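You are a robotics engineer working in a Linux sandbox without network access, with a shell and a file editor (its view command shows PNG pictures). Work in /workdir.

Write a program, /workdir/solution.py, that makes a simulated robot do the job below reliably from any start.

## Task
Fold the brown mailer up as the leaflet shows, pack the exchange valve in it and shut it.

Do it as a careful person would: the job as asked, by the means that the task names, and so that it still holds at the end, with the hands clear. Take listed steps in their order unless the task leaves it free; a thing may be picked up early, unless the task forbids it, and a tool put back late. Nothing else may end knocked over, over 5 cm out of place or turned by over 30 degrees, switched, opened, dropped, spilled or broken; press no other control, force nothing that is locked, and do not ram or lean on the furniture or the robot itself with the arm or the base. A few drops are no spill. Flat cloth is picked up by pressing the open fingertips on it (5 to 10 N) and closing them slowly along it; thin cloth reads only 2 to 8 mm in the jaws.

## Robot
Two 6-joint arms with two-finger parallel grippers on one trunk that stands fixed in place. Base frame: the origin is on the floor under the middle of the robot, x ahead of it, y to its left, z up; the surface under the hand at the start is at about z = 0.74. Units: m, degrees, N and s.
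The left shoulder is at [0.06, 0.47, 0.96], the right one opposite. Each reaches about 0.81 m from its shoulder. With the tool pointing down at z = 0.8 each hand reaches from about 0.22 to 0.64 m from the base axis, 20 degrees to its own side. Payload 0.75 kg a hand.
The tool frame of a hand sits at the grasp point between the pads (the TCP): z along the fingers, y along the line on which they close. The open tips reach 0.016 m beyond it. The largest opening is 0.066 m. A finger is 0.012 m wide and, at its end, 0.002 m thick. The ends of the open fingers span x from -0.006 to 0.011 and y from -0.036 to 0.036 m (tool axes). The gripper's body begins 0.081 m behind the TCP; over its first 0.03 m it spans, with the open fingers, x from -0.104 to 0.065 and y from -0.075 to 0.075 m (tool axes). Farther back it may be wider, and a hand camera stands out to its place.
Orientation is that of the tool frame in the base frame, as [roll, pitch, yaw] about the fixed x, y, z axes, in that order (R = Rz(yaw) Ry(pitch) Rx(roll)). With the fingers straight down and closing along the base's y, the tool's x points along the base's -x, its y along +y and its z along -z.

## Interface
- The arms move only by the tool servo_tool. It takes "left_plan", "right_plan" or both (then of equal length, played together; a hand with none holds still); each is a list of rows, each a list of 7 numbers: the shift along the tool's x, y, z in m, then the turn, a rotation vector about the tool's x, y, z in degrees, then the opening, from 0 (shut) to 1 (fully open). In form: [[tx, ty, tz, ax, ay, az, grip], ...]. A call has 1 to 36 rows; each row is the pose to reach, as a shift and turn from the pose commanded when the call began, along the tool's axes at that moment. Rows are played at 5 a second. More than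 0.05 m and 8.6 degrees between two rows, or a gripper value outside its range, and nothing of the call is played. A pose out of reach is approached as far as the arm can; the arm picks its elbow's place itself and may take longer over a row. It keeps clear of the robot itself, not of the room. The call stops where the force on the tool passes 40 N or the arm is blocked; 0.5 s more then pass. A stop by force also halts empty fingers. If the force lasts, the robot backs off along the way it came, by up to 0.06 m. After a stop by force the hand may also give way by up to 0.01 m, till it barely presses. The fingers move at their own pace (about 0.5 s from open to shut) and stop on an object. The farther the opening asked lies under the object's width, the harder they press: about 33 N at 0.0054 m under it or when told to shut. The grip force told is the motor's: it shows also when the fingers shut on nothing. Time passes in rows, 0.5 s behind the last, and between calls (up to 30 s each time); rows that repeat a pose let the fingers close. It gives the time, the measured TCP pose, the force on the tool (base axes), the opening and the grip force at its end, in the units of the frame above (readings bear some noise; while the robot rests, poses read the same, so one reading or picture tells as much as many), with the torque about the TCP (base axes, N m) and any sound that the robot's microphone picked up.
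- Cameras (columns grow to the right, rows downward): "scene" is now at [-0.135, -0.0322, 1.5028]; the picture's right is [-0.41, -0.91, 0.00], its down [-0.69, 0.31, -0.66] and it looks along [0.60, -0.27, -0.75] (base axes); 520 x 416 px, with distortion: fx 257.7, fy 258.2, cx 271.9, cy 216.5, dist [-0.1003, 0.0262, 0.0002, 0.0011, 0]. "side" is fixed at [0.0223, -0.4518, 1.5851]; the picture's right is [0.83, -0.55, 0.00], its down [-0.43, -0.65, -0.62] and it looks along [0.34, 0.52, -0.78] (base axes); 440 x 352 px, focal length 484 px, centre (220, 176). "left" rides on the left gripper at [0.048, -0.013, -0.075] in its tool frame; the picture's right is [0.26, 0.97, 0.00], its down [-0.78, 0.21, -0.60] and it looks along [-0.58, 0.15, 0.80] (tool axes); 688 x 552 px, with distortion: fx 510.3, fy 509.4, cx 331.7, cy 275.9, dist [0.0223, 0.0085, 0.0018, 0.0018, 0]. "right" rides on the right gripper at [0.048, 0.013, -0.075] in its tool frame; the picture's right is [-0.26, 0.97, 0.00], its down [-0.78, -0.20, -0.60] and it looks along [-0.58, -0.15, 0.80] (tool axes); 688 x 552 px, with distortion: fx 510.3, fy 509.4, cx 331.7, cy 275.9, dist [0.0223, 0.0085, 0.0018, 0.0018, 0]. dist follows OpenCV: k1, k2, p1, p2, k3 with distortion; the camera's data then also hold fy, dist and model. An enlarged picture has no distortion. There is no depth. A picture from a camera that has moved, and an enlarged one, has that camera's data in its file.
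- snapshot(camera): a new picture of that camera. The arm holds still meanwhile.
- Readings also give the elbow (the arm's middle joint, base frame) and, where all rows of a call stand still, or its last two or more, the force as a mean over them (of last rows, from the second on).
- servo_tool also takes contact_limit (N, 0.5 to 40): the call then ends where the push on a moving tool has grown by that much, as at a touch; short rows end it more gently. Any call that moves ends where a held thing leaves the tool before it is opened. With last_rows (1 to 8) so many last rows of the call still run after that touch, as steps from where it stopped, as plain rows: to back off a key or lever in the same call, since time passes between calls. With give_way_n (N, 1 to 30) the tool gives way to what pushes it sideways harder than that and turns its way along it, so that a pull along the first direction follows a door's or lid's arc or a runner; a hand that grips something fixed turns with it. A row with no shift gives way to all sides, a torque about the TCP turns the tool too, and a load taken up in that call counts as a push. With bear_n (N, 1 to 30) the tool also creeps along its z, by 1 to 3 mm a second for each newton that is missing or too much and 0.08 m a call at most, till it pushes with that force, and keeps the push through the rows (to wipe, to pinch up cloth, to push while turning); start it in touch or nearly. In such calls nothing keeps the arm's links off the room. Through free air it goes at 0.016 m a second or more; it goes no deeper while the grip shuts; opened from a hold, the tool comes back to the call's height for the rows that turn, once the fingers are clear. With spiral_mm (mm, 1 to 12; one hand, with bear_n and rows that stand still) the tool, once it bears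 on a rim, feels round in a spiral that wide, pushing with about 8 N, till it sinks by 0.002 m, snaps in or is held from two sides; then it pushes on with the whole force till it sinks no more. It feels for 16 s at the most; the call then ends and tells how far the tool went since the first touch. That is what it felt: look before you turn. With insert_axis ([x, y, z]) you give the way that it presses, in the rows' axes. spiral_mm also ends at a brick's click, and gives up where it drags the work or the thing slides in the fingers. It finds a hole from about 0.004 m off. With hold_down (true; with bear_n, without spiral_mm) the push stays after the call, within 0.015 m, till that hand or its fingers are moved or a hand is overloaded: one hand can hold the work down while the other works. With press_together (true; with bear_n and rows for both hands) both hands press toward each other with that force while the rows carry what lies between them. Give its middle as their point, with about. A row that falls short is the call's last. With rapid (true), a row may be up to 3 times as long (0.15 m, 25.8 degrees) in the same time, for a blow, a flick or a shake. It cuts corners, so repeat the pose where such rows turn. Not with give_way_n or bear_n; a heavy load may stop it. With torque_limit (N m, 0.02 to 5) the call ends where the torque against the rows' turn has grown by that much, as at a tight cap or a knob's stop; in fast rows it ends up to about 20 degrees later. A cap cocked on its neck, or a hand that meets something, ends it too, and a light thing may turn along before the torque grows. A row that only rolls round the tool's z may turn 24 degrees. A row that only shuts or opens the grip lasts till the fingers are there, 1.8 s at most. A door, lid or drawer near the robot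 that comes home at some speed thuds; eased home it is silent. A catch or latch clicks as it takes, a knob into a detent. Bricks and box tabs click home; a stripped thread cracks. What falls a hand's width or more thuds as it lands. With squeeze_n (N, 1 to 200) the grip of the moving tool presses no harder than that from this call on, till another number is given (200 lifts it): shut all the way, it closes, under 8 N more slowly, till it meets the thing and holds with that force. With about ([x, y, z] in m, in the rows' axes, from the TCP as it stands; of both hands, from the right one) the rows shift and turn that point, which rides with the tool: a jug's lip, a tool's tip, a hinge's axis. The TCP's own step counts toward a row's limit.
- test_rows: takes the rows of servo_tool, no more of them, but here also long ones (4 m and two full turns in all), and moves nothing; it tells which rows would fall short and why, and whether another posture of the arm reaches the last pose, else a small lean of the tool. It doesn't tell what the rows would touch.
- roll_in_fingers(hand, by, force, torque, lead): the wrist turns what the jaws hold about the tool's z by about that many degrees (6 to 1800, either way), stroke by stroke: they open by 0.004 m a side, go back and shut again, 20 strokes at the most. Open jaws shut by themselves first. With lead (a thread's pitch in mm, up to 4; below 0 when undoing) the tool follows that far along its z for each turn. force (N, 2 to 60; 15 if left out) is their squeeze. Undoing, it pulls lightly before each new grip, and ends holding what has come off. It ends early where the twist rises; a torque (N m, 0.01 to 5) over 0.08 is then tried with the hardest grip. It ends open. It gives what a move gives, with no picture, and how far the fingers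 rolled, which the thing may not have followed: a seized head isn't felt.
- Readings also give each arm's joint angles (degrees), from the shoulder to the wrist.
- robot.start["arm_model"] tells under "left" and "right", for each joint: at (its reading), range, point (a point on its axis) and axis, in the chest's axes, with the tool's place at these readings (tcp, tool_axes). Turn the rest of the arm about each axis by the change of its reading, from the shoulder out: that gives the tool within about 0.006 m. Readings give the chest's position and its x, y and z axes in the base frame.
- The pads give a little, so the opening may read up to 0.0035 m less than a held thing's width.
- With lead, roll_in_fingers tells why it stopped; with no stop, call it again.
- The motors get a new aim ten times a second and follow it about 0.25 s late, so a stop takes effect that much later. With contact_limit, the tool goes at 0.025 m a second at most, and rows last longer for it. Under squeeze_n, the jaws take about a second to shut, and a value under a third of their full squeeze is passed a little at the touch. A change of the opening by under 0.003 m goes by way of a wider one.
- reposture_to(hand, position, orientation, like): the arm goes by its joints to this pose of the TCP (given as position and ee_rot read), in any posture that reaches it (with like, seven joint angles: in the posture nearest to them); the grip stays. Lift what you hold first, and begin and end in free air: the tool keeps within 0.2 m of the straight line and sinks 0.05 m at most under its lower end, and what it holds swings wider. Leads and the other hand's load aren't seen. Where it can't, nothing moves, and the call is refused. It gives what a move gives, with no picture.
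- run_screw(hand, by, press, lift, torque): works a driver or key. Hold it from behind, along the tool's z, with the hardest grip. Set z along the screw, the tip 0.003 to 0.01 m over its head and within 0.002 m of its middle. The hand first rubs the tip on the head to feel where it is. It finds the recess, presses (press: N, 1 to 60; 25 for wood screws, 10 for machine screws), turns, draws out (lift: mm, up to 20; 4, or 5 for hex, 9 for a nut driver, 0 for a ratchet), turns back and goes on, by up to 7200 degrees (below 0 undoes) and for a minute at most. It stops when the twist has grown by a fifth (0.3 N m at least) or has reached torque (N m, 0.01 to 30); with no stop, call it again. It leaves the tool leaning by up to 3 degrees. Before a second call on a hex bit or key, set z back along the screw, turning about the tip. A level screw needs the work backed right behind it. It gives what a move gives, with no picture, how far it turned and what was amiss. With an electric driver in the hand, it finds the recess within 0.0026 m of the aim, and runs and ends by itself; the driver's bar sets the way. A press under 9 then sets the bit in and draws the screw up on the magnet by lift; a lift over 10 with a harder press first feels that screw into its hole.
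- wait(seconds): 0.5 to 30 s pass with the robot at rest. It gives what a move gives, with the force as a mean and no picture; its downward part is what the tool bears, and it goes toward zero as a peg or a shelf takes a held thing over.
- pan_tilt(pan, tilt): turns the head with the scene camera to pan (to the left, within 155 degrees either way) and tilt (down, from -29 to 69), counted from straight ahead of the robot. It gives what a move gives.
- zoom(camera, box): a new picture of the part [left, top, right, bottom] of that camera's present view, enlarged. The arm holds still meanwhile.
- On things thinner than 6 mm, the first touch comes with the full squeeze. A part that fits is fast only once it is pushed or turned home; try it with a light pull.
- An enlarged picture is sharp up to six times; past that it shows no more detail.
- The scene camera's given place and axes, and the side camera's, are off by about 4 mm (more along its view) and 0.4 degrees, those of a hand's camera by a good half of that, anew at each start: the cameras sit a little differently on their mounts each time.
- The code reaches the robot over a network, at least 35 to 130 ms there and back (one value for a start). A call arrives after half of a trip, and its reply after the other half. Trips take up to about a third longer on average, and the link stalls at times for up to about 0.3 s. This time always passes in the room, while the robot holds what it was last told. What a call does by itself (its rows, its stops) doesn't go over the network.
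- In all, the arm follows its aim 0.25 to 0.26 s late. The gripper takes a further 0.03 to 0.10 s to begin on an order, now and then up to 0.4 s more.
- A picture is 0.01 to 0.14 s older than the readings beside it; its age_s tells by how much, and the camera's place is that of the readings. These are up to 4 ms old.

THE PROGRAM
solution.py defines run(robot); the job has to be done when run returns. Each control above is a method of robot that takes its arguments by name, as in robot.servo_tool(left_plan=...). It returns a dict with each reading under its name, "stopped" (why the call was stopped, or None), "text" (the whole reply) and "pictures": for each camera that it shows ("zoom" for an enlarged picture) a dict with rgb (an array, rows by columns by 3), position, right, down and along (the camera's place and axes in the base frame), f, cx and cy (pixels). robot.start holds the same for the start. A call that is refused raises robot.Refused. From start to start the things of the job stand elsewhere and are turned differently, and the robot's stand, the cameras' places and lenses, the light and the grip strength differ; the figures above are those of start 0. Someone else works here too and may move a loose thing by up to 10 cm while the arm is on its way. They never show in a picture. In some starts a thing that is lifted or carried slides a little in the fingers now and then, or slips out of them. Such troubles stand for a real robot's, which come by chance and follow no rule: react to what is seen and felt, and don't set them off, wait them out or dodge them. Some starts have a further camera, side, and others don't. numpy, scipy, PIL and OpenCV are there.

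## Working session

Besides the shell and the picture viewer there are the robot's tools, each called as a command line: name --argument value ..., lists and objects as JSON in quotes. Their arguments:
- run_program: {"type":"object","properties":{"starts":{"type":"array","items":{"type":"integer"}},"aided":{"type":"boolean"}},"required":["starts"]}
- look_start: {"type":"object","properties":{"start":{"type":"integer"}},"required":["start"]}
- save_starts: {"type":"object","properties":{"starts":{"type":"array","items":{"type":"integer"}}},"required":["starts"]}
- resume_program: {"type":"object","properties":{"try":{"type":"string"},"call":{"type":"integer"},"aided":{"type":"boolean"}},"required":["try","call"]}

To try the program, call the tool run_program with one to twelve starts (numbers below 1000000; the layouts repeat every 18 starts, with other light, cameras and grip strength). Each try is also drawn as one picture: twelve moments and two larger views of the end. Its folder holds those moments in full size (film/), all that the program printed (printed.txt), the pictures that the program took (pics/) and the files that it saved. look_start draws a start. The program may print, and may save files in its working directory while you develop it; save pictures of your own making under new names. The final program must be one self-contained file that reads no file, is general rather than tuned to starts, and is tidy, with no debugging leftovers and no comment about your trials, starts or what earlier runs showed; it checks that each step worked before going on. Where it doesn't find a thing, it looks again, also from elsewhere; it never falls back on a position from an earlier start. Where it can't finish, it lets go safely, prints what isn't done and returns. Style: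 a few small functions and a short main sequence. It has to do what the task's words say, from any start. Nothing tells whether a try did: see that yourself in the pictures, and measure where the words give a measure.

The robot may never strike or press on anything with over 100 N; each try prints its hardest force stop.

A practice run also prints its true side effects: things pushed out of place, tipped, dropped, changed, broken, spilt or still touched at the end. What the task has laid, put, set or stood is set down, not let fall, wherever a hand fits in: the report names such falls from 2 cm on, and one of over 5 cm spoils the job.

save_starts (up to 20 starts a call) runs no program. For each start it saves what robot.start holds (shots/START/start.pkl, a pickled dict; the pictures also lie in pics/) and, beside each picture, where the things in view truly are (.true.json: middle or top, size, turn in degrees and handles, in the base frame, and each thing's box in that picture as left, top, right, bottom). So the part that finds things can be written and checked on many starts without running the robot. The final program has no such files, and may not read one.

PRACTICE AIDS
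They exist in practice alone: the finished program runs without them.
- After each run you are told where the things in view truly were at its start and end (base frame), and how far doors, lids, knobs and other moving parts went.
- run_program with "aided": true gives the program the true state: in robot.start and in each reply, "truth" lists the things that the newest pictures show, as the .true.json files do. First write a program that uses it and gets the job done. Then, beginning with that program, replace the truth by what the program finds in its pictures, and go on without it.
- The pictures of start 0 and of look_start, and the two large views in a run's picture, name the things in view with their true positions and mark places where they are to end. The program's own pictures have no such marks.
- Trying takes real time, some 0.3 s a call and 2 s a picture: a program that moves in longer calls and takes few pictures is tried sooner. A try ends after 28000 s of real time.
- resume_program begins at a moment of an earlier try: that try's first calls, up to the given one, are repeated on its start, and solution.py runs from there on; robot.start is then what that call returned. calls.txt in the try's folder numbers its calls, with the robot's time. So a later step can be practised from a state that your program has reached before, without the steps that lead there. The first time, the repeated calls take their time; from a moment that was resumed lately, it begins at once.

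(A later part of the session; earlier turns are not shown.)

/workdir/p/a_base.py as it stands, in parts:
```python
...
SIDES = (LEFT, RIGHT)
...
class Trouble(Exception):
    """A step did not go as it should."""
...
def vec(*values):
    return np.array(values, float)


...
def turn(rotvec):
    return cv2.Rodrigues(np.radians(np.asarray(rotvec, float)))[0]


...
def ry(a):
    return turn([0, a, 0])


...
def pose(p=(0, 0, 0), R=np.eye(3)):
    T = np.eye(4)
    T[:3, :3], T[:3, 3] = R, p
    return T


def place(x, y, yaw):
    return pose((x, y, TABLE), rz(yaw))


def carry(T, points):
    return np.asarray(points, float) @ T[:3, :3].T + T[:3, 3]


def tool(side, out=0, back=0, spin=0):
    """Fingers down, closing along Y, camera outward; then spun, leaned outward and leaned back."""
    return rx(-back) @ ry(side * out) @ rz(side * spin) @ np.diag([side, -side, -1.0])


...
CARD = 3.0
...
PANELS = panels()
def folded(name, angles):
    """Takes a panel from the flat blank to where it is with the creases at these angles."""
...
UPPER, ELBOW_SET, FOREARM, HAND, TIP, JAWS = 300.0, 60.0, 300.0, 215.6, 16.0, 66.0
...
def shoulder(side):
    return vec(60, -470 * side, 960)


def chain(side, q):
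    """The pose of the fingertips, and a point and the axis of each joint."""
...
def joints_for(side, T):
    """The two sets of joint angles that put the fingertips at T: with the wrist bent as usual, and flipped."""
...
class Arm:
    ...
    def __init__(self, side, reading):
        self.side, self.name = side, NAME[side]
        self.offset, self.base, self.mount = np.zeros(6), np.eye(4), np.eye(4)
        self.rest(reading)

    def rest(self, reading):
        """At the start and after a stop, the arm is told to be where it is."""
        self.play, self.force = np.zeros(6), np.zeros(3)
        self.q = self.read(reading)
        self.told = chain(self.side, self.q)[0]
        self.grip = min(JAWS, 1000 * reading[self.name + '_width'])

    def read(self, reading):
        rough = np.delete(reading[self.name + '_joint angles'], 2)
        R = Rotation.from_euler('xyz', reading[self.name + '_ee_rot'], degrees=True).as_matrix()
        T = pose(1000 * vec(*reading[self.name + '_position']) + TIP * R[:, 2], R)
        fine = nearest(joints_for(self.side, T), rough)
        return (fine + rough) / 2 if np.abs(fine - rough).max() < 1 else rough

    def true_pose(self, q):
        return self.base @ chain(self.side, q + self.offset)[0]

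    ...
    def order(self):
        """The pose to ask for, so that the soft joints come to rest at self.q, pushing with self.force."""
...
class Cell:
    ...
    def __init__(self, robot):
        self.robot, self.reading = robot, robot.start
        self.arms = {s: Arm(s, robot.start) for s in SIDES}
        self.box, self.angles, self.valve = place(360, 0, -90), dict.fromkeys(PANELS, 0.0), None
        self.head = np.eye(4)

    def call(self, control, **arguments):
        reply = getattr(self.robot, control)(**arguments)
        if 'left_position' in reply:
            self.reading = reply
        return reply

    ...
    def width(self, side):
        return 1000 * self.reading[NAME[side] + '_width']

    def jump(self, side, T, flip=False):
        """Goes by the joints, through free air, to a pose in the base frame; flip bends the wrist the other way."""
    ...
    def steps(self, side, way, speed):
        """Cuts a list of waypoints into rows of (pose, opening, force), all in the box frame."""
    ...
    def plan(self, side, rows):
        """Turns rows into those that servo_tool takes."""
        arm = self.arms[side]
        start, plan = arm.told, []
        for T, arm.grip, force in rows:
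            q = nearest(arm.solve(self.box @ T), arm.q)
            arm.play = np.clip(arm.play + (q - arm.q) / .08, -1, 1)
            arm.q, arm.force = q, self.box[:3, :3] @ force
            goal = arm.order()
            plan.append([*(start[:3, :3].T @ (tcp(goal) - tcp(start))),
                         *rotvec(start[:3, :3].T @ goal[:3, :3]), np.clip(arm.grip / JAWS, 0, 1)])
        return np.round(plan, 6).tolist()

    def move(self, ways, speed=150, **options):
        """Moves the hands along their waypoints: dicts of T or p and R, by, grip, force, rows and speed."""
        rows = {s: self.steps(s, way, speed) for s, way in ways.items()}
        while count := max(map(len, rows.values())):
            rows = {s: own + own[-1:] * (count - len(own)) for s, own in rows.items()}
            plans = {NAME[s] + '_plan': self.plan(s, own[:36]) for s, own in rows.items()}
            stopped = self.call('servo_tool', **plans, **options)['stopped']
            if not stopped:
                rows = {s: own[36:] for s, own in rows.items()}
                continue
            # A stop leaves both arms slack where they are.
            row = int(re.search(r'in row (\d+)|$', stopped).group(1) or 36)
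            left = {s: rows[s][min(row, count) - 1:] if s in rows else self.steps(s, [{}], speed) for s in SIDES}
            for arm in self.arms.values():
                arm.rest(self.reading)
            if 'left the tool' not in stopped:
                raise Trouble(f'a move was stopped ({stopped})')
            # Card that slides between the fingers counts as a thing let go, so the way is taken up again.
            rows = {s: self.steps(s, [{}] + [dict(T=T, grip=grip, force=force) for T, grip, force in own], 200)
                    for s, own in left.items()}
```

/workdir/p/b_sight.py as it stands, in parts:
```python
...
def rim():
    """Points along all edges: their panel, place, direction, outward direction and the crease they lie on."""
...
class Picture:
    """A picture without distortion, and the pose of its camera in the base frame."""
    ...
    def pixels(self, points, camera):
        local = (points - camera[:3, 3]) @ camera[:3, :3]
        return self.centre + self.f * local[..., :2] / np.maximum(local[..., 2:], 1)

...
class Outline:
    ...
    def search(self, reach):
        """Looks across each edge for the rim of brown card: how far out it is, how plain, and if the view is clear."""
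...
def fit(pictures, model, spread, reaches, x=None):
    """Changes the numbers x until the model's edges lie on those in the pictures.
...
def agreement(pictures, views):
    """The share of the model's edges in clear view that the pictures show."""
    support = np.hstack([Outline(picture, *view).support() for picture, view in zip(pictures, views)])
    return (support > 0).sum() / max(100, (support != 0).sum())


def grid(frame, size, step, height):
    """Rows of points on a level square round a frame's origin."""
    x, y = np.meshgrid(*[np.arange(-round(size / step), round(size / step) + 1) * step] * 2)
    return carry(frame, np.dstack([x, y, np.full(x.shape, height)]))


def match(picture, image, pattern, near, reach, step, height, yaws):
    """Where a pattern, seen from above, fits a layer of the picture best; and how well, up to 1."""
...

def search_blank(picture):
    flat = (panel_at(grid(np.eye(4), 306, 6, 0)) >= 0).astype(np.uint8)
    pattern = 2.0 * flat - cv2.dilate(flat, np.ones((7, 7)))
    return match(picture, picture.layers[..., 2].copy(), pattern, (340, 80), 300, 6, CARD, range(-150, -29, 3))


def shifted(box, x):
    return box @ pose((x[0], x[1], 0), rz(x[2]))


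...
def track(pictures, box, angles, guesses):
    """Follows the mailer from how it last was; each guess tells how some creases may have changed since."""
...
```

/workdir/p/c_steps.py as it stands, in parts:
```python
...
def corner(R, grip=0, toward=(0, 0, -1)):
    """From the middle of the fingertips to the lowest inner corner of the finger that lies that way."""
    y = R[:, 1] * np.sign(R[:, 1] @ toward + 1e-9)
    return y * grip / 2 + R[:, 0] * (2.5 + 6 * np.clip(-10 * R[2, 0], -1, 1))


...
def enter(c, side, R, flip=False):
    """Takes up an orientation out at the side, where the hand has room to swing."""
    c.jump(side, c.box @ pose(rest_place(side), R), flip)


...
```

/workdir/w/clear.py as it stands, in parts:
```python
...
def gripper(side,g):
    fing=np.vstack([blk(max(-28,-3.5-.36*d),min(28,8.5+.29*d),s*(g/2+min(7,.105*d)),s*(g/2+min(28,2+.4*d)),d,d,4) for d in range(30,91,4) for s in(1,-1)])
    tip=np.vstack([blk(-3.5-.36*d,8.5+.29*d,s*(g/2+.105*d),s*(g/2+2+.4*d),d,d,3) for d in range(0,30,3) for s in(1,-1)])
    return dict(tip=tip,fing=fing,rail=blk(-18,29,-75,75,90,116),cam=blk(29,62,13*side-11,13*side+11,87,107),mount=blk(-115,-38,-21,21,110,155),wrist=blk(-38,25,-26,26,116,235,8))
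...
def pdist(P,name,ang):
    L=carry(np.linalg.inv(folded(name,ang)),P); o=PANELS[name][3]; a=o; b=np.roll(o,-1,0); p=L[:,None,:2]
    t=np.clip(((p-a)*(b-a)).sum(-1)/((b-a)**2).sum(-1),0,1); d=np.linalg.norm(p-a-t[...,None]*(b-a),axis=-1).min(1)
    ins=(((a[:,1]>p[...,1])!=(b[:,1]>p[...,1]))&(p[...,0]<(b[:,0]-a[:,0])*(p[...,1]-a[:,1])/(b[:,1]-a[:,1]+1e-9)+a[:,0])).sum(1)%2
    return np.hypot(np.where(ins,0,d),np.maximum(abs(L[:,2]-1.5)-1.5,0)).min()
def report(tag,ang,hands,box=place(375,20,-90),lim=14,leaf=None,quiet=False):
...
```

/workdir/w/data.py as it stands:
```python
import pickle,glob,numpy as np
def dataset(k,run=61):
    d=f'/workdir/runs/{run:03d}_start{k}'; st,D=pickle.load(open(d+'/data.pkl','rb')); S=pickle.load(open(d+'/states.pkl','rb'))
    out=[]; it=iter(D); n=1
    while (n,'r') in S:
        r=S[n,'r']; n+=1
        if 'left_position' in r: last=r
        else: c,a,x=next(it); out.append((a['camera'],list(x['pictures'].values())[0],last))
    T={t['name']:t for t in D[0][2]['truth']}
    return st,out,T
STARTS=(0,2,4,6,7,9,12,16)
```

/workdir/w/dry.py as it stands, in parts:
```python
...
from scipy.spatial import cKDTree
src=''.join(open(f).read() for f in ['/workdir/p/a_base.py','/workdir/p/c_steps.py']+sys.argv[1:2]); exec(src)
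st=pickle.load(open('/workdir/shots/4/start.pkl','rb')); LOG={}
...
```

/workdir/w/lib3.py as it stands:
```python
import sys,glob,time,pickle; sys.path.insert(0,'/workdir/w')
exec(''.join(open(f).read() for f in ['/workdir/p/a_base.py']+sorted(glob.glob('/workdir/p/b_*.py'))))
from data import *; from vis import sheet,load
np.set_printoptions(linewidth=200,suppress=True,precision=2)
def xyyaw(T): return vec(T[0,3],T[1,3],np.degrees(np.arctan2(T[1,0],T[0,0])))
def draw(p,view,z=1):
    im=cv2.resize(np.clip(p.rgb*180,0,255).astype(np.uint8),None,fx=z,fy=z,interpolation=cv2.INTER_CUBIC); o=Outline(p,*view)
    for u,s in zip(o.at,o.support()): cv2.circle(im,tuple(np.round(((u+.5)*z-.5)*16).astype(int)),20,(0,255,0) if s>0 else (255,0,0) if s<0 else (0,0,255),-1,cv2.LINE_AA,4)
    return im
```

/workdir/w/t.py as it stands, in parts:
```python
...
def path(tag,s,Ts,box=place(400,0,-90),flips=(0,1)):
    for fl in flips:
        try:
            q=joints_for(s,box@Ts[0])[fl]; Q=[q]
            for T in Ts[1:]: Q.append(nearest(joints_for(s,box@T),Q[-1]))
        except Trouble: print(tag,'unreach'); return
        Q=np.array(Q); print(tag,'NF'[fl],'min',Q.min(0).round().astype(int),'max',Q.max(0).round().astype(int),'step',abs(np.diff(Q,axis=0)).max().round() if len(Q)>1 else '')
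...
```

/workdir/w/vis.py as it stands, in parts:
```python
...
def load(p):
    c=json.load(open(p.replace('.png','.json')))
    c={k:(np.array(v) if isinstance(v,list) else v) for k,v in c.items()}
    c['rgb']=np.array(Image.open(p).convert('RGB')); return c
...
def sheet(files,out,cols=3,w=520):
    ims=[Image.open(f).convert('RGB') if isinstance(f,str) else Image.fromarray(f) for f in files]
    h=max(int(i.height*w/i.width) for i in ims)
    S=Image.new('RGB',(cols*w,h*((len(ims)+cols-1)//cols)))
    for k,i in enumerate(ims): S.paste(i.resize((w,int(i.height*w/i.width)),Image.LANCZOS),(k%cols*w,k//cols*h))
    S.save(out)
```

```bash
cd /workdir; cat > w/t1.py <<'E'
exec(open('/workdir/w/lib3.py').read())
ims=[]
for k in STARTS:
    st,D,T=dataset(k); ims.append(np.asarray(D[2][1]['rgb'])); print(k,T['exchange valve'])
st,D,T=dataset(7); ims.append(np.asarray(D[0][1]['rgb'])); print({k:(v if k!='rgb' else v.shape) for k,v in D[0][1].items()})
sheet(ims,'w/a.png',3,420)
for k in range(18):
    import json
    t={x['name']:x for x in json.load(open(f'shots/{k}/pics/000_scene.true.json'))} if 0 else None
E
python w/t1.py | cut -c1-330; head -30 runs/060_start4/calls.txt | cut -c1-150; ls runs/060_start4/pics | head -20; python - <<'E'
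import json,glob
for k in range(18):
    T={}
    for f in glob.glob(f'/workdir/shots/{k}/pics/*.true.json'):
        j=json.load(open(f)); j=j if isinstance(j,list) else j.get('things',j)
        for t in j: T[t['name']]=t
    print(k,[(n[:6],t.get('centre'),t.get('yaw')) for n,t in T.items() if n in('brown mailer','exchange valve') or not n.startswith('brown')])
E
```

```text
0 {'name': 'exchange valve', 'centre': [0.435, -0.263, 0.763], 'size': [0.132, 0.05, 0.046], 'yaw': -63.0, 'tilt': 0, 'foot_top_z': [0.74, 0.786]}
2 {'name': 'exchange valve', 'centre': [0.346, -0.184, 0.763], 'size': [0.132, 0.05, 0.046], 'yaw': 104.0, 'tilt': 0, 'foot_top_z': [0.74, 0.786]}
4 {'name': 'exchange valve', 'centre': [0.491, -0.175, 0.763], 'size': [0.132, 0.05, 0.046], 'yaw': 6.0, 'tilt': 0, 'foot_top_z': [0.74, 0.786]}
6 {'name': 'exchange valve', 'centre': [0.417, -0.123, 0.763], 'size': [0.132, 0.05, 0.046], 'yaw': -163.0, 'tilt': 0, 'foot_top_z': [0.74, 0.786]}
7 {'name': 'exchange valve', 'centre': [0.423, -0.093, 0.763], 'size': [0.132, 0.05, 0.046], 'yaw': 27.0, 'tilt': 0, 'foot_top_z': [0.74, 0.786]}
9 {'name': 'exchange valve', 'centre': [0.255, -0.172, 0.763], 'size': [0.132, 0.05, 0.046], 'yaw': 132.0, 'tilt': 0, 'foot_top_z': [0.74, 0.786]}
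12 {'name': 'exchange valve', 'centre': [0.503, -0.156, 0.763], 'size': [0.132, 0.05, 0.046], 'yaw': -174.0, 'tilt': 0, 'foot_top_z': [0.74, 0.786]}
16 {'name': 'exchange valve', 'centre': [0.577, -0.202, 0.763], 'size': [0.132, 0.05, 0.046], 'yaw': 105.0, 'tilt': 0, 'foot_top_z': [0.74, 0.786]}
{'position': array([-0.13, -0.  ,  1.5 ]), 'right': array([ 0., -1.,  0.]), 'down': array([-0.79,  0.  , -0.62]), 'along': array([ 0.62,  0.  , -0.79]), 'f': 500.8, 'cx': 264.5, 'cy': 213.8, 'age_s': 0.05, 'rgb': (417, 520, 3)}
1 2.5 s reposture_to
2 5.0 s reposture_to
3 6.3 s pan_tilt
4 6.3 s zoom
5 8.2 s reposture_to
6 11.7 s servo_tool
7 16.7 s servo_tool
8 19.1 s servo_tool
9 21.4 s reposture_to
10 21.4 s zoom
11 22.6 s reposture_to
12 23.4 s reposture_to
13 26.7 s servo_tool
14 32.3 s servo_tool
15 35.1 s servo_tool
16 35.2 s zoom
17 36.3 s reposture_to
18 41.1 s servo_tool
19 45.1 s reposture_to
20 49.5 s servo_tool
21 51.9 s servo_tool
22 55.4 s servo_tool
23 56.4 s servo_tool
24 59.0 s wait
25 62.8 s servo_tool
26 66.5 s servo_tool
27 66.6 s zoom
28 67.7 s reposture_to
29 72.1 s servo_tool
30 74.9 s reposture_to
000_left.json
000_left.png
000_right.json
000_right.png
000_scene.json
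000_scene.png
000_side.json
000_side.png
005_zoom.json
005_zoom.png
013_zoom.json
013_zoom.png
021_zoom.json
021_zoom.png
036_zoom.json
036_zoom.png
056_zoom.json
056_zoom.png
070_zoom.json
070_zoom.png
0 [('brown ', [0.287, -0.005, 0.741], -66.0), ('exchan', [0.435, -0.263, 0.763], -63.0)]
1 [('brown ', [0.265, 0.113, 0.741], -101.0), ('exchan', [0.387, -0.107, 0.763], -39.0)]
2 [('brown ', [0.373, 0.084, 0.741], -58.0), ('exchan', [0.346, -0.184, 0.763], 104.0)]
3 [('brown ', [0.3, 0.086, 0.741], -120.0), ('exchan', [0.3, -0.204, 0.763], -70.0)]
4 [('brown ', [0.32, 0.021, 0.741], -83.0), ('exchan', [0.491, -0.175, 0.763], 6.0)]
5 [('brown ', [0.29, 0.057, 0.741], -82.0), ('exchan', [0.504, -0.209, 0.763], 159.0)]
6 [('brown ', [0.335, 0.174, 0.741], -121.0), ('exchan', [0.417, -0.123, 0.763], -163.0)]
7 [('brown ', [0.283, 0.228, 0.741], -122.0), ('exchan', [0.423, -0.093, 0.763], 27.0)]
8 [('brown ', [0.372, 0.148, 0.741], -87.0), ('exchan', [0.345, -0.143, 0.763], 45.0)]
9 [('brown ', [0.331, 0.122, 0.741], -91.0), ('exchan', [0.255, -0.172, 0.763], 132.0)]
10 [('brown ', [0.323, -0.024, 0.741], -101.0), ('exchan', [0.445, -0.252, 0.763], 21.0)]
11 [('brown ', [0.262, 0.213, 0.741], -87.0), ('exchan', [0.441, -0.13, 0.763], -17.0)]
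12 [('brown ', [0.252, 0.181, 0.741], -104.0), ('exchan', [0.503, -0.156, 0.763], -174.0), ('armatu', [0.515, -0.783, 0.769], -90.0), ('valve ', [0.515, -0.805, 0.755], -90.0), ('valve ', [0.405, -0.857, 0.758], -90.0), ('leafle', [0.711, 0.164, 0.873], -91.0)]
13 [('brown ', [0.303, 0.164, 0.741], -111.0), ('exchan', [0.426, -0.125, 0.763], -109.0)]
14 [('brown ', [0.3, -0.049, 0.741], -99.0), ('exchan', [0.498, -0.265, 0.763], -148.0)]
15 [('brown ', [0.295, 0.089, 0.741], -109.0), ('exchan', [0.386, -0.307, 0.763], 80.0)]
16 [('brown ', [0.396, 0.105, 0.741], -59.0), ('exchan', [0.577, -0.202, 0.763], 105.0), ('valve ', [0.505, -0.957, 0.758], -90.0), ('armatu', [0.615, -0.883, 0.769], -90.0)]
17 [('brown ', [0.281, 0.025, 0.741], -84.0), ('exchan', [0.452, -0.28, 0.763], -82.0)]
```

View /workdir/w/a.png

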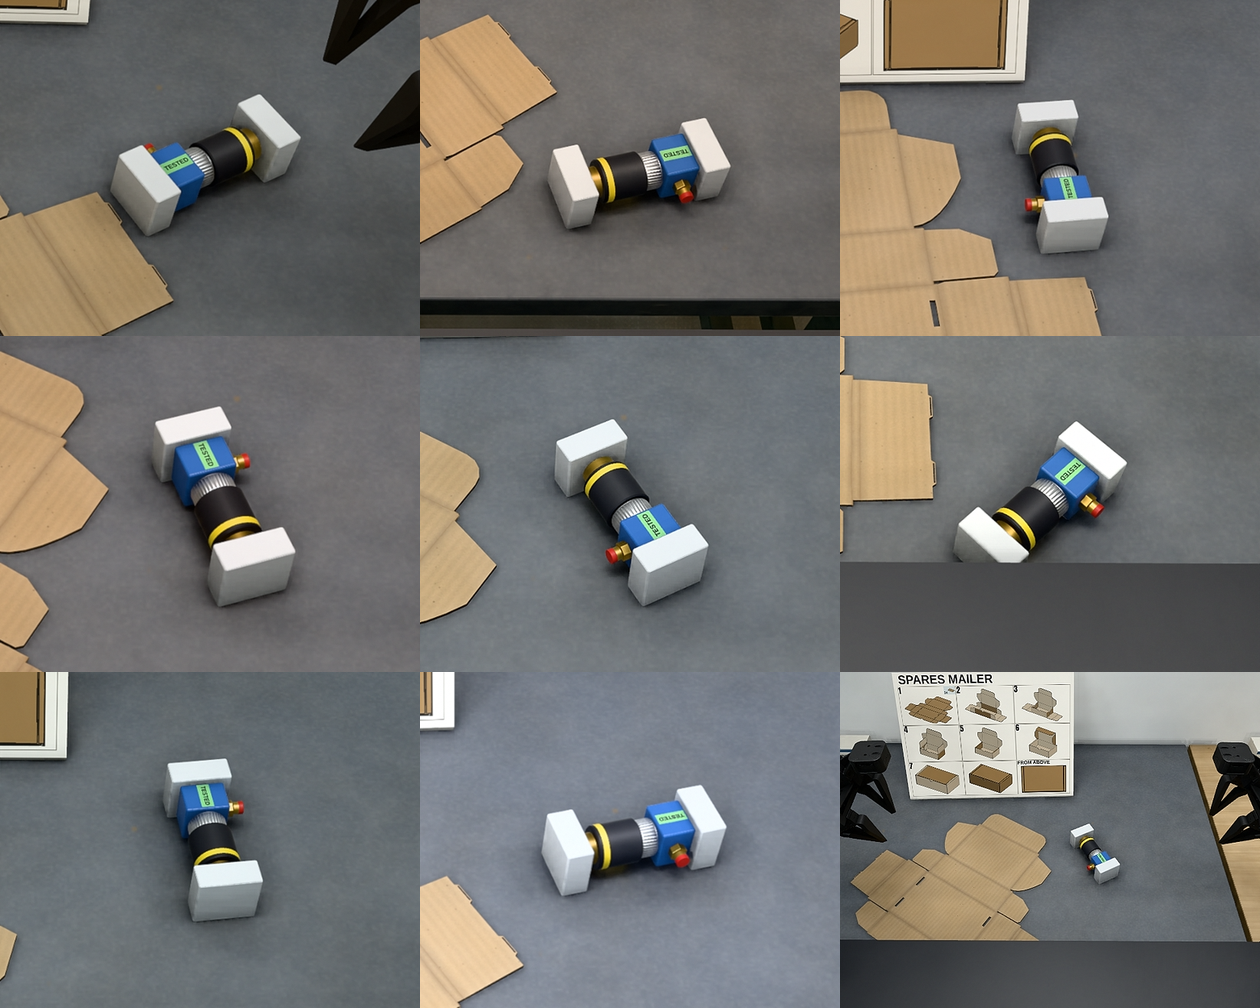

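```bash
cd /workdir; python - <<'E'
s=open('p/b_sight.py').read()
s=s.replace('''def shifted(box, x):''','''def search_valve(picture):
    """Finds the valve by the tops of its two white end blocks and of its blue body."""
    red, _, blue = cv2.split(picture.rgb)
    image = np.dstack([picture.rgb.min(2), np.clip(((blue - red) / (blue + red + .1) - .2) / .2, 0, 1)])
    where, yaws = place(420, -100, 0), np.arange(0, 360, 6)
    for reach, step in ((340, 4), (9, 1)):
        x, y, _ = grid(np.eye(4), 74, step, 0).transpose(2, 0, 1)
        off = np.maximum(abs(abs(x) - 55) - 11, abs(y) - 25)
        tops, around = off < 0, (off >= 0) & (off < 6)
        body = (abs(x + 31) < 12) & (abs(y) < 16)
        pattern = np.dstack([tops - around * tops.sum() / around.sum(), body])
        where, quality = match(picture, image, pattern, where[:2, 3], reach, step, 46, yaws)
        yaws = heading(where) + np.arange(-6, 7)
    return where, quality


def shifted(box, x):''')
open('p/b_sight.py','w').write(s)
s=open('p/a_base.py').read()
s=s.replace('''def carry(T, points):''','''def heading(T):
    return np.degrees(np.arctan2(T[1, 0], T[0, 0]))


def carry(T, points):''')
open('p/a_base.py','w').write(s)
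E
cat > w/t1.py <<'E'
exec(open('/workdir/w/lib3.py').read())
import json
BL=pickle.load(open('w/blank.pkl','rb'))
for k in STARTS:
    st,D,T=dataset(k); v=T['exchange valve']; t=time.time(); p=Picture(D[0][1],BL[k][1]); w,q=search_valve(p)
    print(k,xyyaw(w)-(1000*v['centre'][0],1000*v['centre'][1],v['yaw']),'%.2f %.2fs'%(q,time.time()-t))
    # no valve
    d=dict(D[0][1]); rgb=np.array(d['rgb']); u=p.pixels(w[:3,3]+(0,0,23),p.pose).astype(int); rgb[u[1]-45:u[1]+45,u[0]-45:u[0]+45]=rgb[u[1]+50,u[0]+50]; d['rgb']=rgb; print('   none %.2f'%search_valve(Picture(d))[1])
for k in range(18):
    st=pickle.load(open(f'shots/{k}/start.pkl','rb')); j=json.load(open(f'shots/{k}/pics/000_scene.true.json')); j=j if isinstance(j,list) else j.get('things',j); T={t['name']:t for t in j}
    if 'exchange valve' not in T: continue
    v=T['exchange valve']; w,q=search_valve(Picture(st['pictures']['scene'])); print(k,xyyaw(w)-(1000*v['centre'][0],1000*v['centre'][1],v['yaw']),'%.2f'%q)
E
python w/t1.py
```

```text
0 [-1.42  3.41  1.  ] 0.62 0.32s
   none 0.21
2 [-3.96 -6.14  0.  ] 0.57 0.33s
   none 0.19
4 [-3.04 -7.33 -1.  ] 0.56 0.28s
   none 0.19
6 [-4.14 -0.31 -0.  ] 0.61 0.32s
   none 0.20
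7 [-4.88  2.37 -0.  ] 0.64 0.28s
   none 0.22
9 [-0.07  2.76  0.  ] 0.68 0.28s
   none 0.18
12 [-4.34  5.95 -0.  ] 0.63 0.27s
   none 0.23
16 [-0.87 -6.21  0.  ] 0.45 0.26s
   none 0.18
0 [2.35 0.88 1.  ] 0.40
1 [-2.87 -1.55 -0.  ] 0.47
2 [-6.9  -6.77 -1.  ] 0.37
3 [ 0.31 -0.74  1.  ] 0.42
4 [ -1.97 -12.04  -8.  ] 0.34
5 [-2.2  -1.69  1.  ] 0.47
6 [-4.8   2.37 11.  ] 0.32
7 [-9.02 -0.86  0.  ] 0.50
8 [-10.39   7.87  -1.  ] 0.34
9 [-4.84  6.59 -1.  ] 0.48
10 [ 3.89  1.6  -1.  ] 0.36
11 [-0.84  1.37 -0.  ] 0.32
12 [ 4.35 -0.18 -0.  ] 0.44
13 [-2.54  0.54 12.  ] 0.52
14 [-17.06  16.54  13.  ] 0.36
15 [-4.35  2.52 -1.  ] 0.44
16 [-4.58 -3.89 -8.  ] 0.36
17 [-6.33  6.51  2.  ] 0.42
```

```bash
cd /workdir; cat > w/t2.py <<'E'
import sys; sys.path.insert(0,'/workdir/w')
from clear import *
exec(open('/workdir/p/c_steps.py').read())
B=place(420,0,-92)
def hp(s,x,y,R): return pose(vec(x,y,CARD+2*abs(R[2,1]))-corner(R),R),0
for fr in(78,88):
  A={'front':fr,'back':86}
  for nm,a in (('now',(22,-20,tool(1,32,0,70))),('a',(22,-10,tool(1,25,0,90))),('b',(40,-12,tool(1,22,0,90))),('c',(60,-15,tool(1,25,0,80))),('d',(105,0,tool(1,38,0,0))),('e',(70,-10,tool(1,30,-5,0)))):
    report(nm,A,{1:hp(1,*a)},B,lim=22)
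E
python w/t2.py; grep -n "hold_down\|def fold_ears" -A2 runs/036_start4/*.py 2>/dev/null | head -30; ls runs/036_start4 runs/038_start4
```

```text
now  qr[46, 44, 89, 46, 30, -149] | r.fing-front 5, r.rail-front 10, r.rail-Rfront ear 0
a  qr[46, 46, 81, 28, 36, -153] | r.cam-back 17, r.cam-lid 12, r.cam-Rwing 13
b  qr[46, 45, 84, 25, 37, -150] | r.cam-back 21, r.cam-lid 15, r.cam-Rwing 15
c  qr[44, 41, 92, 33, 33, -150] | 
d  qr[34, 40, 102, 67, 33, -111] | r.rail-Rwing 13
e  qr[43, 40, 97, 46, 25, -85] | r.rail-lid 9, r.rail-Rfront ear 13, r.rail-Rwing 5
now  qr[46, 44, 89, 46, 30, -149] | r.fing-front 0, r.rail-front 4, r.rail-Rfront ear 0
a  qr[46, 46, 81, 28, 36, -153] | r.cam-back 17, r.cam-lid 12, r.cam-Rwing 13
b  qr[46, 45, 84, 25, 37, -150] | r.cam-back 21, r.cam-lid 15, r.cam-Rwing 15
c  qr[44, 41, 92, 33, 33, -150] | r.fing-Rfront ear 5, r.rail-Rfront ear 19
d  qr[34, 40, 102, 67, 33, -111] | r.rail-Rwing 13
e  qr[43, 40, 97, 46, 25, -85] | r.rail-lid 9, r.rail-Rfront ear 13, r.rail-Rwing 5
529:def fold_ears(c, s):
530-    press(c, {-s: (-s * 128, 0, tool(-s, 25))}, 15)
531-    for wall, y, R, upto in (('back', 92, tool(s, 58), 140), ('front', -90, tool(s, 20, 0, 45), 150)):
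runs/036_start4:
calls.txt
film
film.png
pics
printed.txt
solution.py
states.pkl

runs/038_start4:
calls.txt
film
film.png
pics
printed.txt
solution.py
states.pkl
```

```bash
cd /workdir; cat > w/t2.py <<'E'
import sys; sys.path.insert(0,'/workdir/w')
from clear import *
from scipy.optimize import minimize
exec(open('/workdir/p/c_steps.py').read())
B=place(410,0,-90)
def hp(s,x,y,R): return pose(vec(x,y,CARD+2*abs(R[2,1]))-corner(R),R),0
A={'front':90,'back':90,('front ear',1):90,('back ear',1):90,('outer',1):90,('top',1):90,('inner',1):90}
s=-1
def hand(lean): return ry(s*lean)@tool(s,0,np.interp(lean,(5,45),(12,0)),90)
def at(outer, top, inner, r, lean=50, gap=None):
    T = folded(('inner', s), {('outer', s): outer, ('top', s): top, ('inner', s): inner})
    p, R = carry(T, (s * (163 + r), -30, 0)), hand(lean)
    grip = 0 if gap is None else min(JAWS, (gap + max(0, 99.8 - s * p[0])) / np.cos(np.radians(lean)))
    return pose(p - corner(R, grip, (-s, 0, 0)),R),grip
RO=[at(90,np.interp(m,(76,100,155,178),(66,86,86,68)),m-np.interp(m,(76,100,155,178),(66,86,86,68)),np.interp(m,(105,150),(35,45)),np.interp(m,(76,130),(38,0)),np.interp(m,(76,110),(7,0))) for m in (103,121,130,139,157,175)]+[(pose((-95,-33,10),hand(0)),9)]
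RC=np.vstack([np.vstack([carry(T,v) for v in gripper(s,g).values()]) for T,g in RO]); tree=cKDTree(RC)
G=gripper(1,0); P0=np.vstack([v for k,v in G.items() if k!='tip'])[::2]
def ev(x,show=False):
    T,_=hp(1,x[0],x[1],tool(1,*x[2:])); P=carry(T,P0); q=joints_for(1,B@T)[0]
    D={n if isinstance(n,str) else n[0]:pdist(P,n,A) for n in('front','back','lid',('wing',1),('inner',1),('top',1))}; D['roller']=tree.query(P)[0].min()*.7; D['q4']=q[4]-5; D['q5']=170-abs(q[5])
    if show: print(np.round(x),np.round(q),{k:round(v) for k,v in D.items()})
    return min(D.values())
ev([22,-20,32,0,70],1)
rs=np.random.RandomState(0)
for x0 in ([22,-10,32,0,80],[22,-10,35,-8,45],[22,-5,35,0,90],[22,-10,40,-10,20]):
    best=np.array(x0,float); b=ev(best)
    for i in range(260):
        x=best+rs.randn(5)*vec(0,3,3,3,8)*rs.rand(); v=ev(x)
        if v>b: best,b=x,v
    ev(best,1)
E
time python w/t2.py
```

```text
[ 22 -20  32   0  70] [  46.   43.   91.   47.   30. -152.] {'front': 0, 'back': 29, 'lid': 28, 'wing': 28, 'inner': 0, 'top': 0, 'roller': 5, 'q4': 25, 'q5': 18}
[ 22. -10.  30.  -1.  91.] [  46.   45.   87.   39.   32. -166.] {'front': 17, 'back': 12, 'lid': 8, 'wing': 8, 'inner': 3, 'top': 3, 'roller': 4, 'q4': 27, 'q5': 4}
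[ 22. -10.  35.  -8.  45.] [  47.   42.   94.   58.   21. -142.] {'front': 0, 'back': 39, 'lid': 14, 'wing': 36, 'inner': 0, 'top': 0, 'roller': 14, 'q4': 16, 'q5': 28}
[22. -4. 28. -3. 87.] [  46.   45.   85.   34.   32. -159.] {'front': 20, 'back': 12, 'lid': 5, 'wing': 5, 'inner': 6, 'top': 3, 'roller': 3, 'q4': 27, 'q5': 11}
[ 22. -10.  40. -10.  20.] [  46.   43.   97.   80.   21. -140.] {'front': 0, 'back': 29, 'lid': 4, 'wing': 7, 'inner': 0, 'top': 0, 'roller': 20, 'q4': 16, 'q5': 30}
real	0m54.748s
user	0m53.540s
sys	0m1.355s
```

```bash
cd /workdir; python - <<'E'
s=open('w/t2.py').read()
s=s[:s.index('ev([22,-20')]+'''
rs=np.random.RandomState(0)
for x0 in ([22,-8,30,-6,180],[22,-8,30,-6,200],[22,-8,30,-6,160]):
    best=np.array(x0,float); b=ev(best,1)
    for i in range(200):
        x=best+rs.randn(5)*vec(0,3,3,3,8)*rs.rand(); v=ev(x)
        if v>b: best,b=x,v
    ev(best,1)
'''
open('w/t2.py','w').write(s)
E
time python w/t2.py
```

```text
[ 22.  -8.  30.  -6. 180.] [ 47.  44.  89.  39.  26. 103.] {'front': 9, 'back': 21, 'lid': 0, 'wing': 0, 'inner': 5, 'top': 6, 'roller': 11, 'q4': 21, 'q5': 67}
[ 22.  -9.  27. -11. 178.] [ 49.  43.  91.  28.  21. 114.] {'front': 8, 'back': 30, 'lid': 8, 'wing': 11, 'inner': 8, 'top': 9, 'roller': 8, 'q4': 16, 'q5': 56}
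[ 22.  -8.  30.  -6. 200.] [47. 44. 89. 39. 26. 83.] {'front': 1, 'back': 34, 'lid': 0, 'wing': 20, 'inner': 0, 'top': 0, 'roller': 9, 'q4': 21, 'q5': 87}
[ 22.  -8.  28. -12. 180.] [ 49.  43.  91.  30.  20. 110.] {'front': 7, 'back': 31, 'lid': 7, 'wing': 10, 'inner': 6, 'top': 7, 'roller': 8, 'q4': 15, 'q5': 60}
[ 22.  -8.  30.  -6. 160.] [ 47.  44.  89.  39.  26. 123.] {'front': 9, 'back': 12, 'lid': 0, 'wing': 1, 'inner': 0, 'top': 0, 'roller': 14, 'q4': 21, 'q5': 47}
[ 22. -10.  28. -10. 178.] [ 49.  43.  91.  32.  21. 111.] {'front': 8, 'back': 28, 'lid': 7, 'wing': 9, 'inner': 7, 'top': 8, 'roller': 9, 'q4': 16, 'q5': 59}
real	0m30.247s
user	0m29.769s
sys	0m0.643s
```

```bash
cd /workdir; cp -r p p_old1; python - <<'E'
s=open('p/b_sight.py').read()
a=s.index('def search_blank'); b=s.index('def search_valve')
s=s[:a]+'''def search_mailer(picture, box, angles):
    """Finds the mailer by the shape that it hides of the table."""
    eye, shape = carry(np.linalg.inv(box), picture.pose[:3, 3]), np.zeros((131, 131), np.uint8)
    for name, (*_, outline) in PANELS.items():
        p = carry(folded(name, angles), np.c_[outline, np.full(len(outline), CARD)])
        p = eye + (p - eye) * (CARD - eye[2]) / (p[:, 2:] - eye[2])
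        cv2.fillPoly(shape, [np.round(p[:, :2] / 6 + 65).astype(np.int32)], 1)
    pattern = 2.0 * shape - cv2.dilate(shape, np.ones((7, 7)))
    return match(picture, picture.layers[..., 2].copy(), pattern, (340, 80), 300, 6, CARD, range(-150, -29, 3))


'''+s[b:]
open('p/b_sight.py','w').write(s)

s=open('p/a_base.py').read()
s=s.replace("        self.play, self.force = np.zeros(6), np.zeros(3)\n","        self.play, self.force = np.zeros(6), np.zeros(3)\n")
s=s.replace("        self.offset, self.base, self.mount = np.zeros(6), np.eye(4), np.eye(4)\n","        self.offset, self.base, self.holds = np.zeros(6), np.eye(4), 0\n")
s=s.replace("        self.head = np.eye(4)\n","        self.head, self.overview = np.eye(4), None\n")
s=s.replace('''            goal = arm.order()
''','''            arm.holds *= arm.grip < 1
            goal = arm.order()
''')
a=s.index("            stopped = self.call('servo_tool'")
s=s[:a]+'''            stopped = self.call('servo_tool', **plans, **options)['stopped']
            if any(self.width(s) < arm.holds for s, arm in self.arms.items()):
                raise Trouble('a hand has lost its hold')
            if not stopped:
                rows = {s: own[36:] for s, own in rows.items()}
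                continue
            if 'left the tool' not in stopped:
                raise Trouble(f'a move was stopped ({stopped})')
            # Card that slides between the fingers counts as a thing let go, and both arms go slack where they are.
            row = int(re.search(r'in row (\\d+)|$', stopped).group(1) or 36)
            left = {s: rows[s][min(row, count) - 1:] if s in rows else self.steps(s, [{}], speed) for s in SIDES}
            for s, arm in self.arms.items():
                arm.rest(self.reading)
                arm.grip = left[s][0][1]
            rows = {s: self.steps(s, [{}] + [dict(T=T, grip=grip, force=force) for T, grip, force in own], 200)
                    for s, own in left.items()}
'''
open('p/a_base.py','w').write(s)
E
cat > p/b_survey.py <<'E'


# ---------------------------------------------------------------- looking

OVERVIEW = (140, 110, 400, 318)
VIEWS = ((35, -5, 125, -20, 25, -90), (35, 15, 120, -85, -15, -55), (80, 15, 115, -80, 40, -140),
         (55, 25, 70, -25, 95, -70), (50, 30, 70, 10, 90, 25), (85, -5, 110, -20, 70, 10), (85, 15, 120, 75, -50, 90))


def zoom(c, box):
    return Picture(c.call('zoom', camera='scene', box=[int(v) for v in box])['pictures']['zoom'], c.head)


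def close_up(c):
    """A picture that the mailer nearly fills."""
    extent = np.mgrid[-240:241:480, -130:291:420, 0:1].reshape(3, -1).T
    if c.angles['back'] > 45:
        extent = np.array([(-240, -100, 0), (240, -100, 0), (-150, 100, 240), (150, 100, 240)])
    at = OVERVIEW[:2] + c.overview.pixels(carry(c.box, extent), c.overview.pose) / 2
    middle, half = (at.max(0) + at.min(0)) / 2, max(np.ptp(at, axis=0) / (10, 8)) * vec(5, 4)
    return zoom(c, np.r_[middle - half, middle + half])


def find(c, name, search, least):
    """Searches the table for a thing; failing that, once more with the arms drawn back and in a wider view."""
    c.overview = zoom(c, OVERVIEW)
    where, quality = search(c.overview)
    if quality < least:
        for s in SIDES:
            c.jump(s, place(330, -430 * s, -90) @ pose((0, 0, 260), tool(s)))
        where, quality = search(zoom(c, (70, 60, 470, 380)))
    if quality < least:
        raise Trouble(f'the {name} is not to be seen')
    return where


def find_mailer(c):
    c.box = find(c, 'mailer', lambda picture: search_mailer(picture, c.box, c.angles), .55)


def find_valve(c):
    c.valve = find(c, 'valve', search_valve, .33)
    return np.linalg.inv(c.box) @ c.valve


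def look(c, *guesses):
    """Brings the mailer's place and creases up to date; if it is not near where it was, it is searched for."""
    for lost in (False, True):
        if lost:
            find_mailer(c)
        picture = close_up(c)
        box, angles = track([picture], c.box, c.angles, guesses or [{}])
        if agreement([picture], [(picture.pose, box, angles)]) > .65:
            c.box, c.angles = box, angles
            return
    raise Trouble('the mailer does not look as it should')


def survey(c):
    """Finds the blank, and corrects the scene camera's pose by its known shape."""
    for s in SIDES:
        enter(c, s, tool(s, 25))
    c.call('pan_tilt', pan=0, tilt=52)
    find_mailer(c)
    pictures = [c.overview, close_up(c)]

    def model(x):
        return [(p.pose @ pose(x[3:6], turn(x[6:])), shifted(c.box, x), {}) for p in pictures]

    x = fit(pictures, model, vec(50, 50, 20, 4, 4, 6, .4, .4, .4), (12, 8, 5, 3, 2, 2))
    c.box, c.head = shifted(c.box, x), pose(x[3:6], turn(x[6:]))


def calibrate(c, side):
    """Finds how an arm's readings differ from the truth, from its hand camera's pictures of the flat blank."""
    arm, pictures, postures, blank = c.arms[side], [], [], c.box
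    arm.offset, arm.base = np.zeros(6), np.eye(4)
    for q in VIEWS:
        c.jump(side, chain(side, q)[0], q[4] < 0)
        postures.append(arm.read(c.call('wait', seconds=.7)))
        pictures.append(Picture(c.call('snapshot', camera=arm.name)['pictures'][arm.name]))
    mounts = [np.linalg.inv(chain(side, q)[0]) @ p.pose for q, p in zip(postures, pictures)]

    def model(x):
        arm.offset = x[:6]
        arm.base = pose(shoulder(side) + x[6:9], turn((*x[9:11], 0))) @ pose(-shoulder(side))
        return [(arm.true_pose(q) @ mount @ pose(x[11:14], turn(x[14:])), blank, {})
                for q, mount in zip(postures, mounts)]

    spread = vec(3, 1, 1, 4, 4, 4, 10, 10, 4, .4, .4, 2.5, 2.5, 2.5, .25, .25, .25)
    quality = agreement(pictures, model(fit(pictures, model, spread, (90, 70, 50, 35, 24, 16, 10, 6, 4, 3, 2, 2))))
    c.jump(side, place(345, -290 * side, -90) @ pose((0, 0, 200), tool(side, 25)))
    look(c)
    note('calibrated %d q%.2f off%s shift%s'%(side,quality,f(arm.offset,1),f(arm.true_pose(arm.q)[:3,3]-chain(side,arm.q+arm.offset)[0][:3,3],1)))
    return quality > .7 and apart(blank, c.box) < 3


def apart(a, b):
    """How far two places of the mailer lie apart, at its rim."""
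    return np.linalg.norm(carry(a, RIM_POINTS) - carry(b, RIM_POINTS), axis=1).max()
E
python - <<'E'
s=open('/workdir/p/b_survey.py').read()
s=s.replace('''    return np.linalg.norm(carry(a, RIM_POINTS) - carry(b, RIM_POINTS), axis=1).max()''','''    return np.linalg.norm(carry(a - b, [(-200, 0, 0), (200, 0, 0)]), axis=1).max()''').replace("at its rim","at its side walls")
open('/workdir/p/b_survey.py','w').write(s)
E
cat runs/060_start4/calls.txt | awk '{print $1,$2}' | awk 'NR%10==0' | tr '\n' ';'
```

```text
10 21.4;20 49.5;30 74.9;40 115.6;50 152.4;60 187.9;70 236.3;80 278.9;90 312.7;100 343.6;110 379.1;120 415.9;130 454.8;140 492.5;150 541.8;160 578.5;170 608.0;180 627.0;
```

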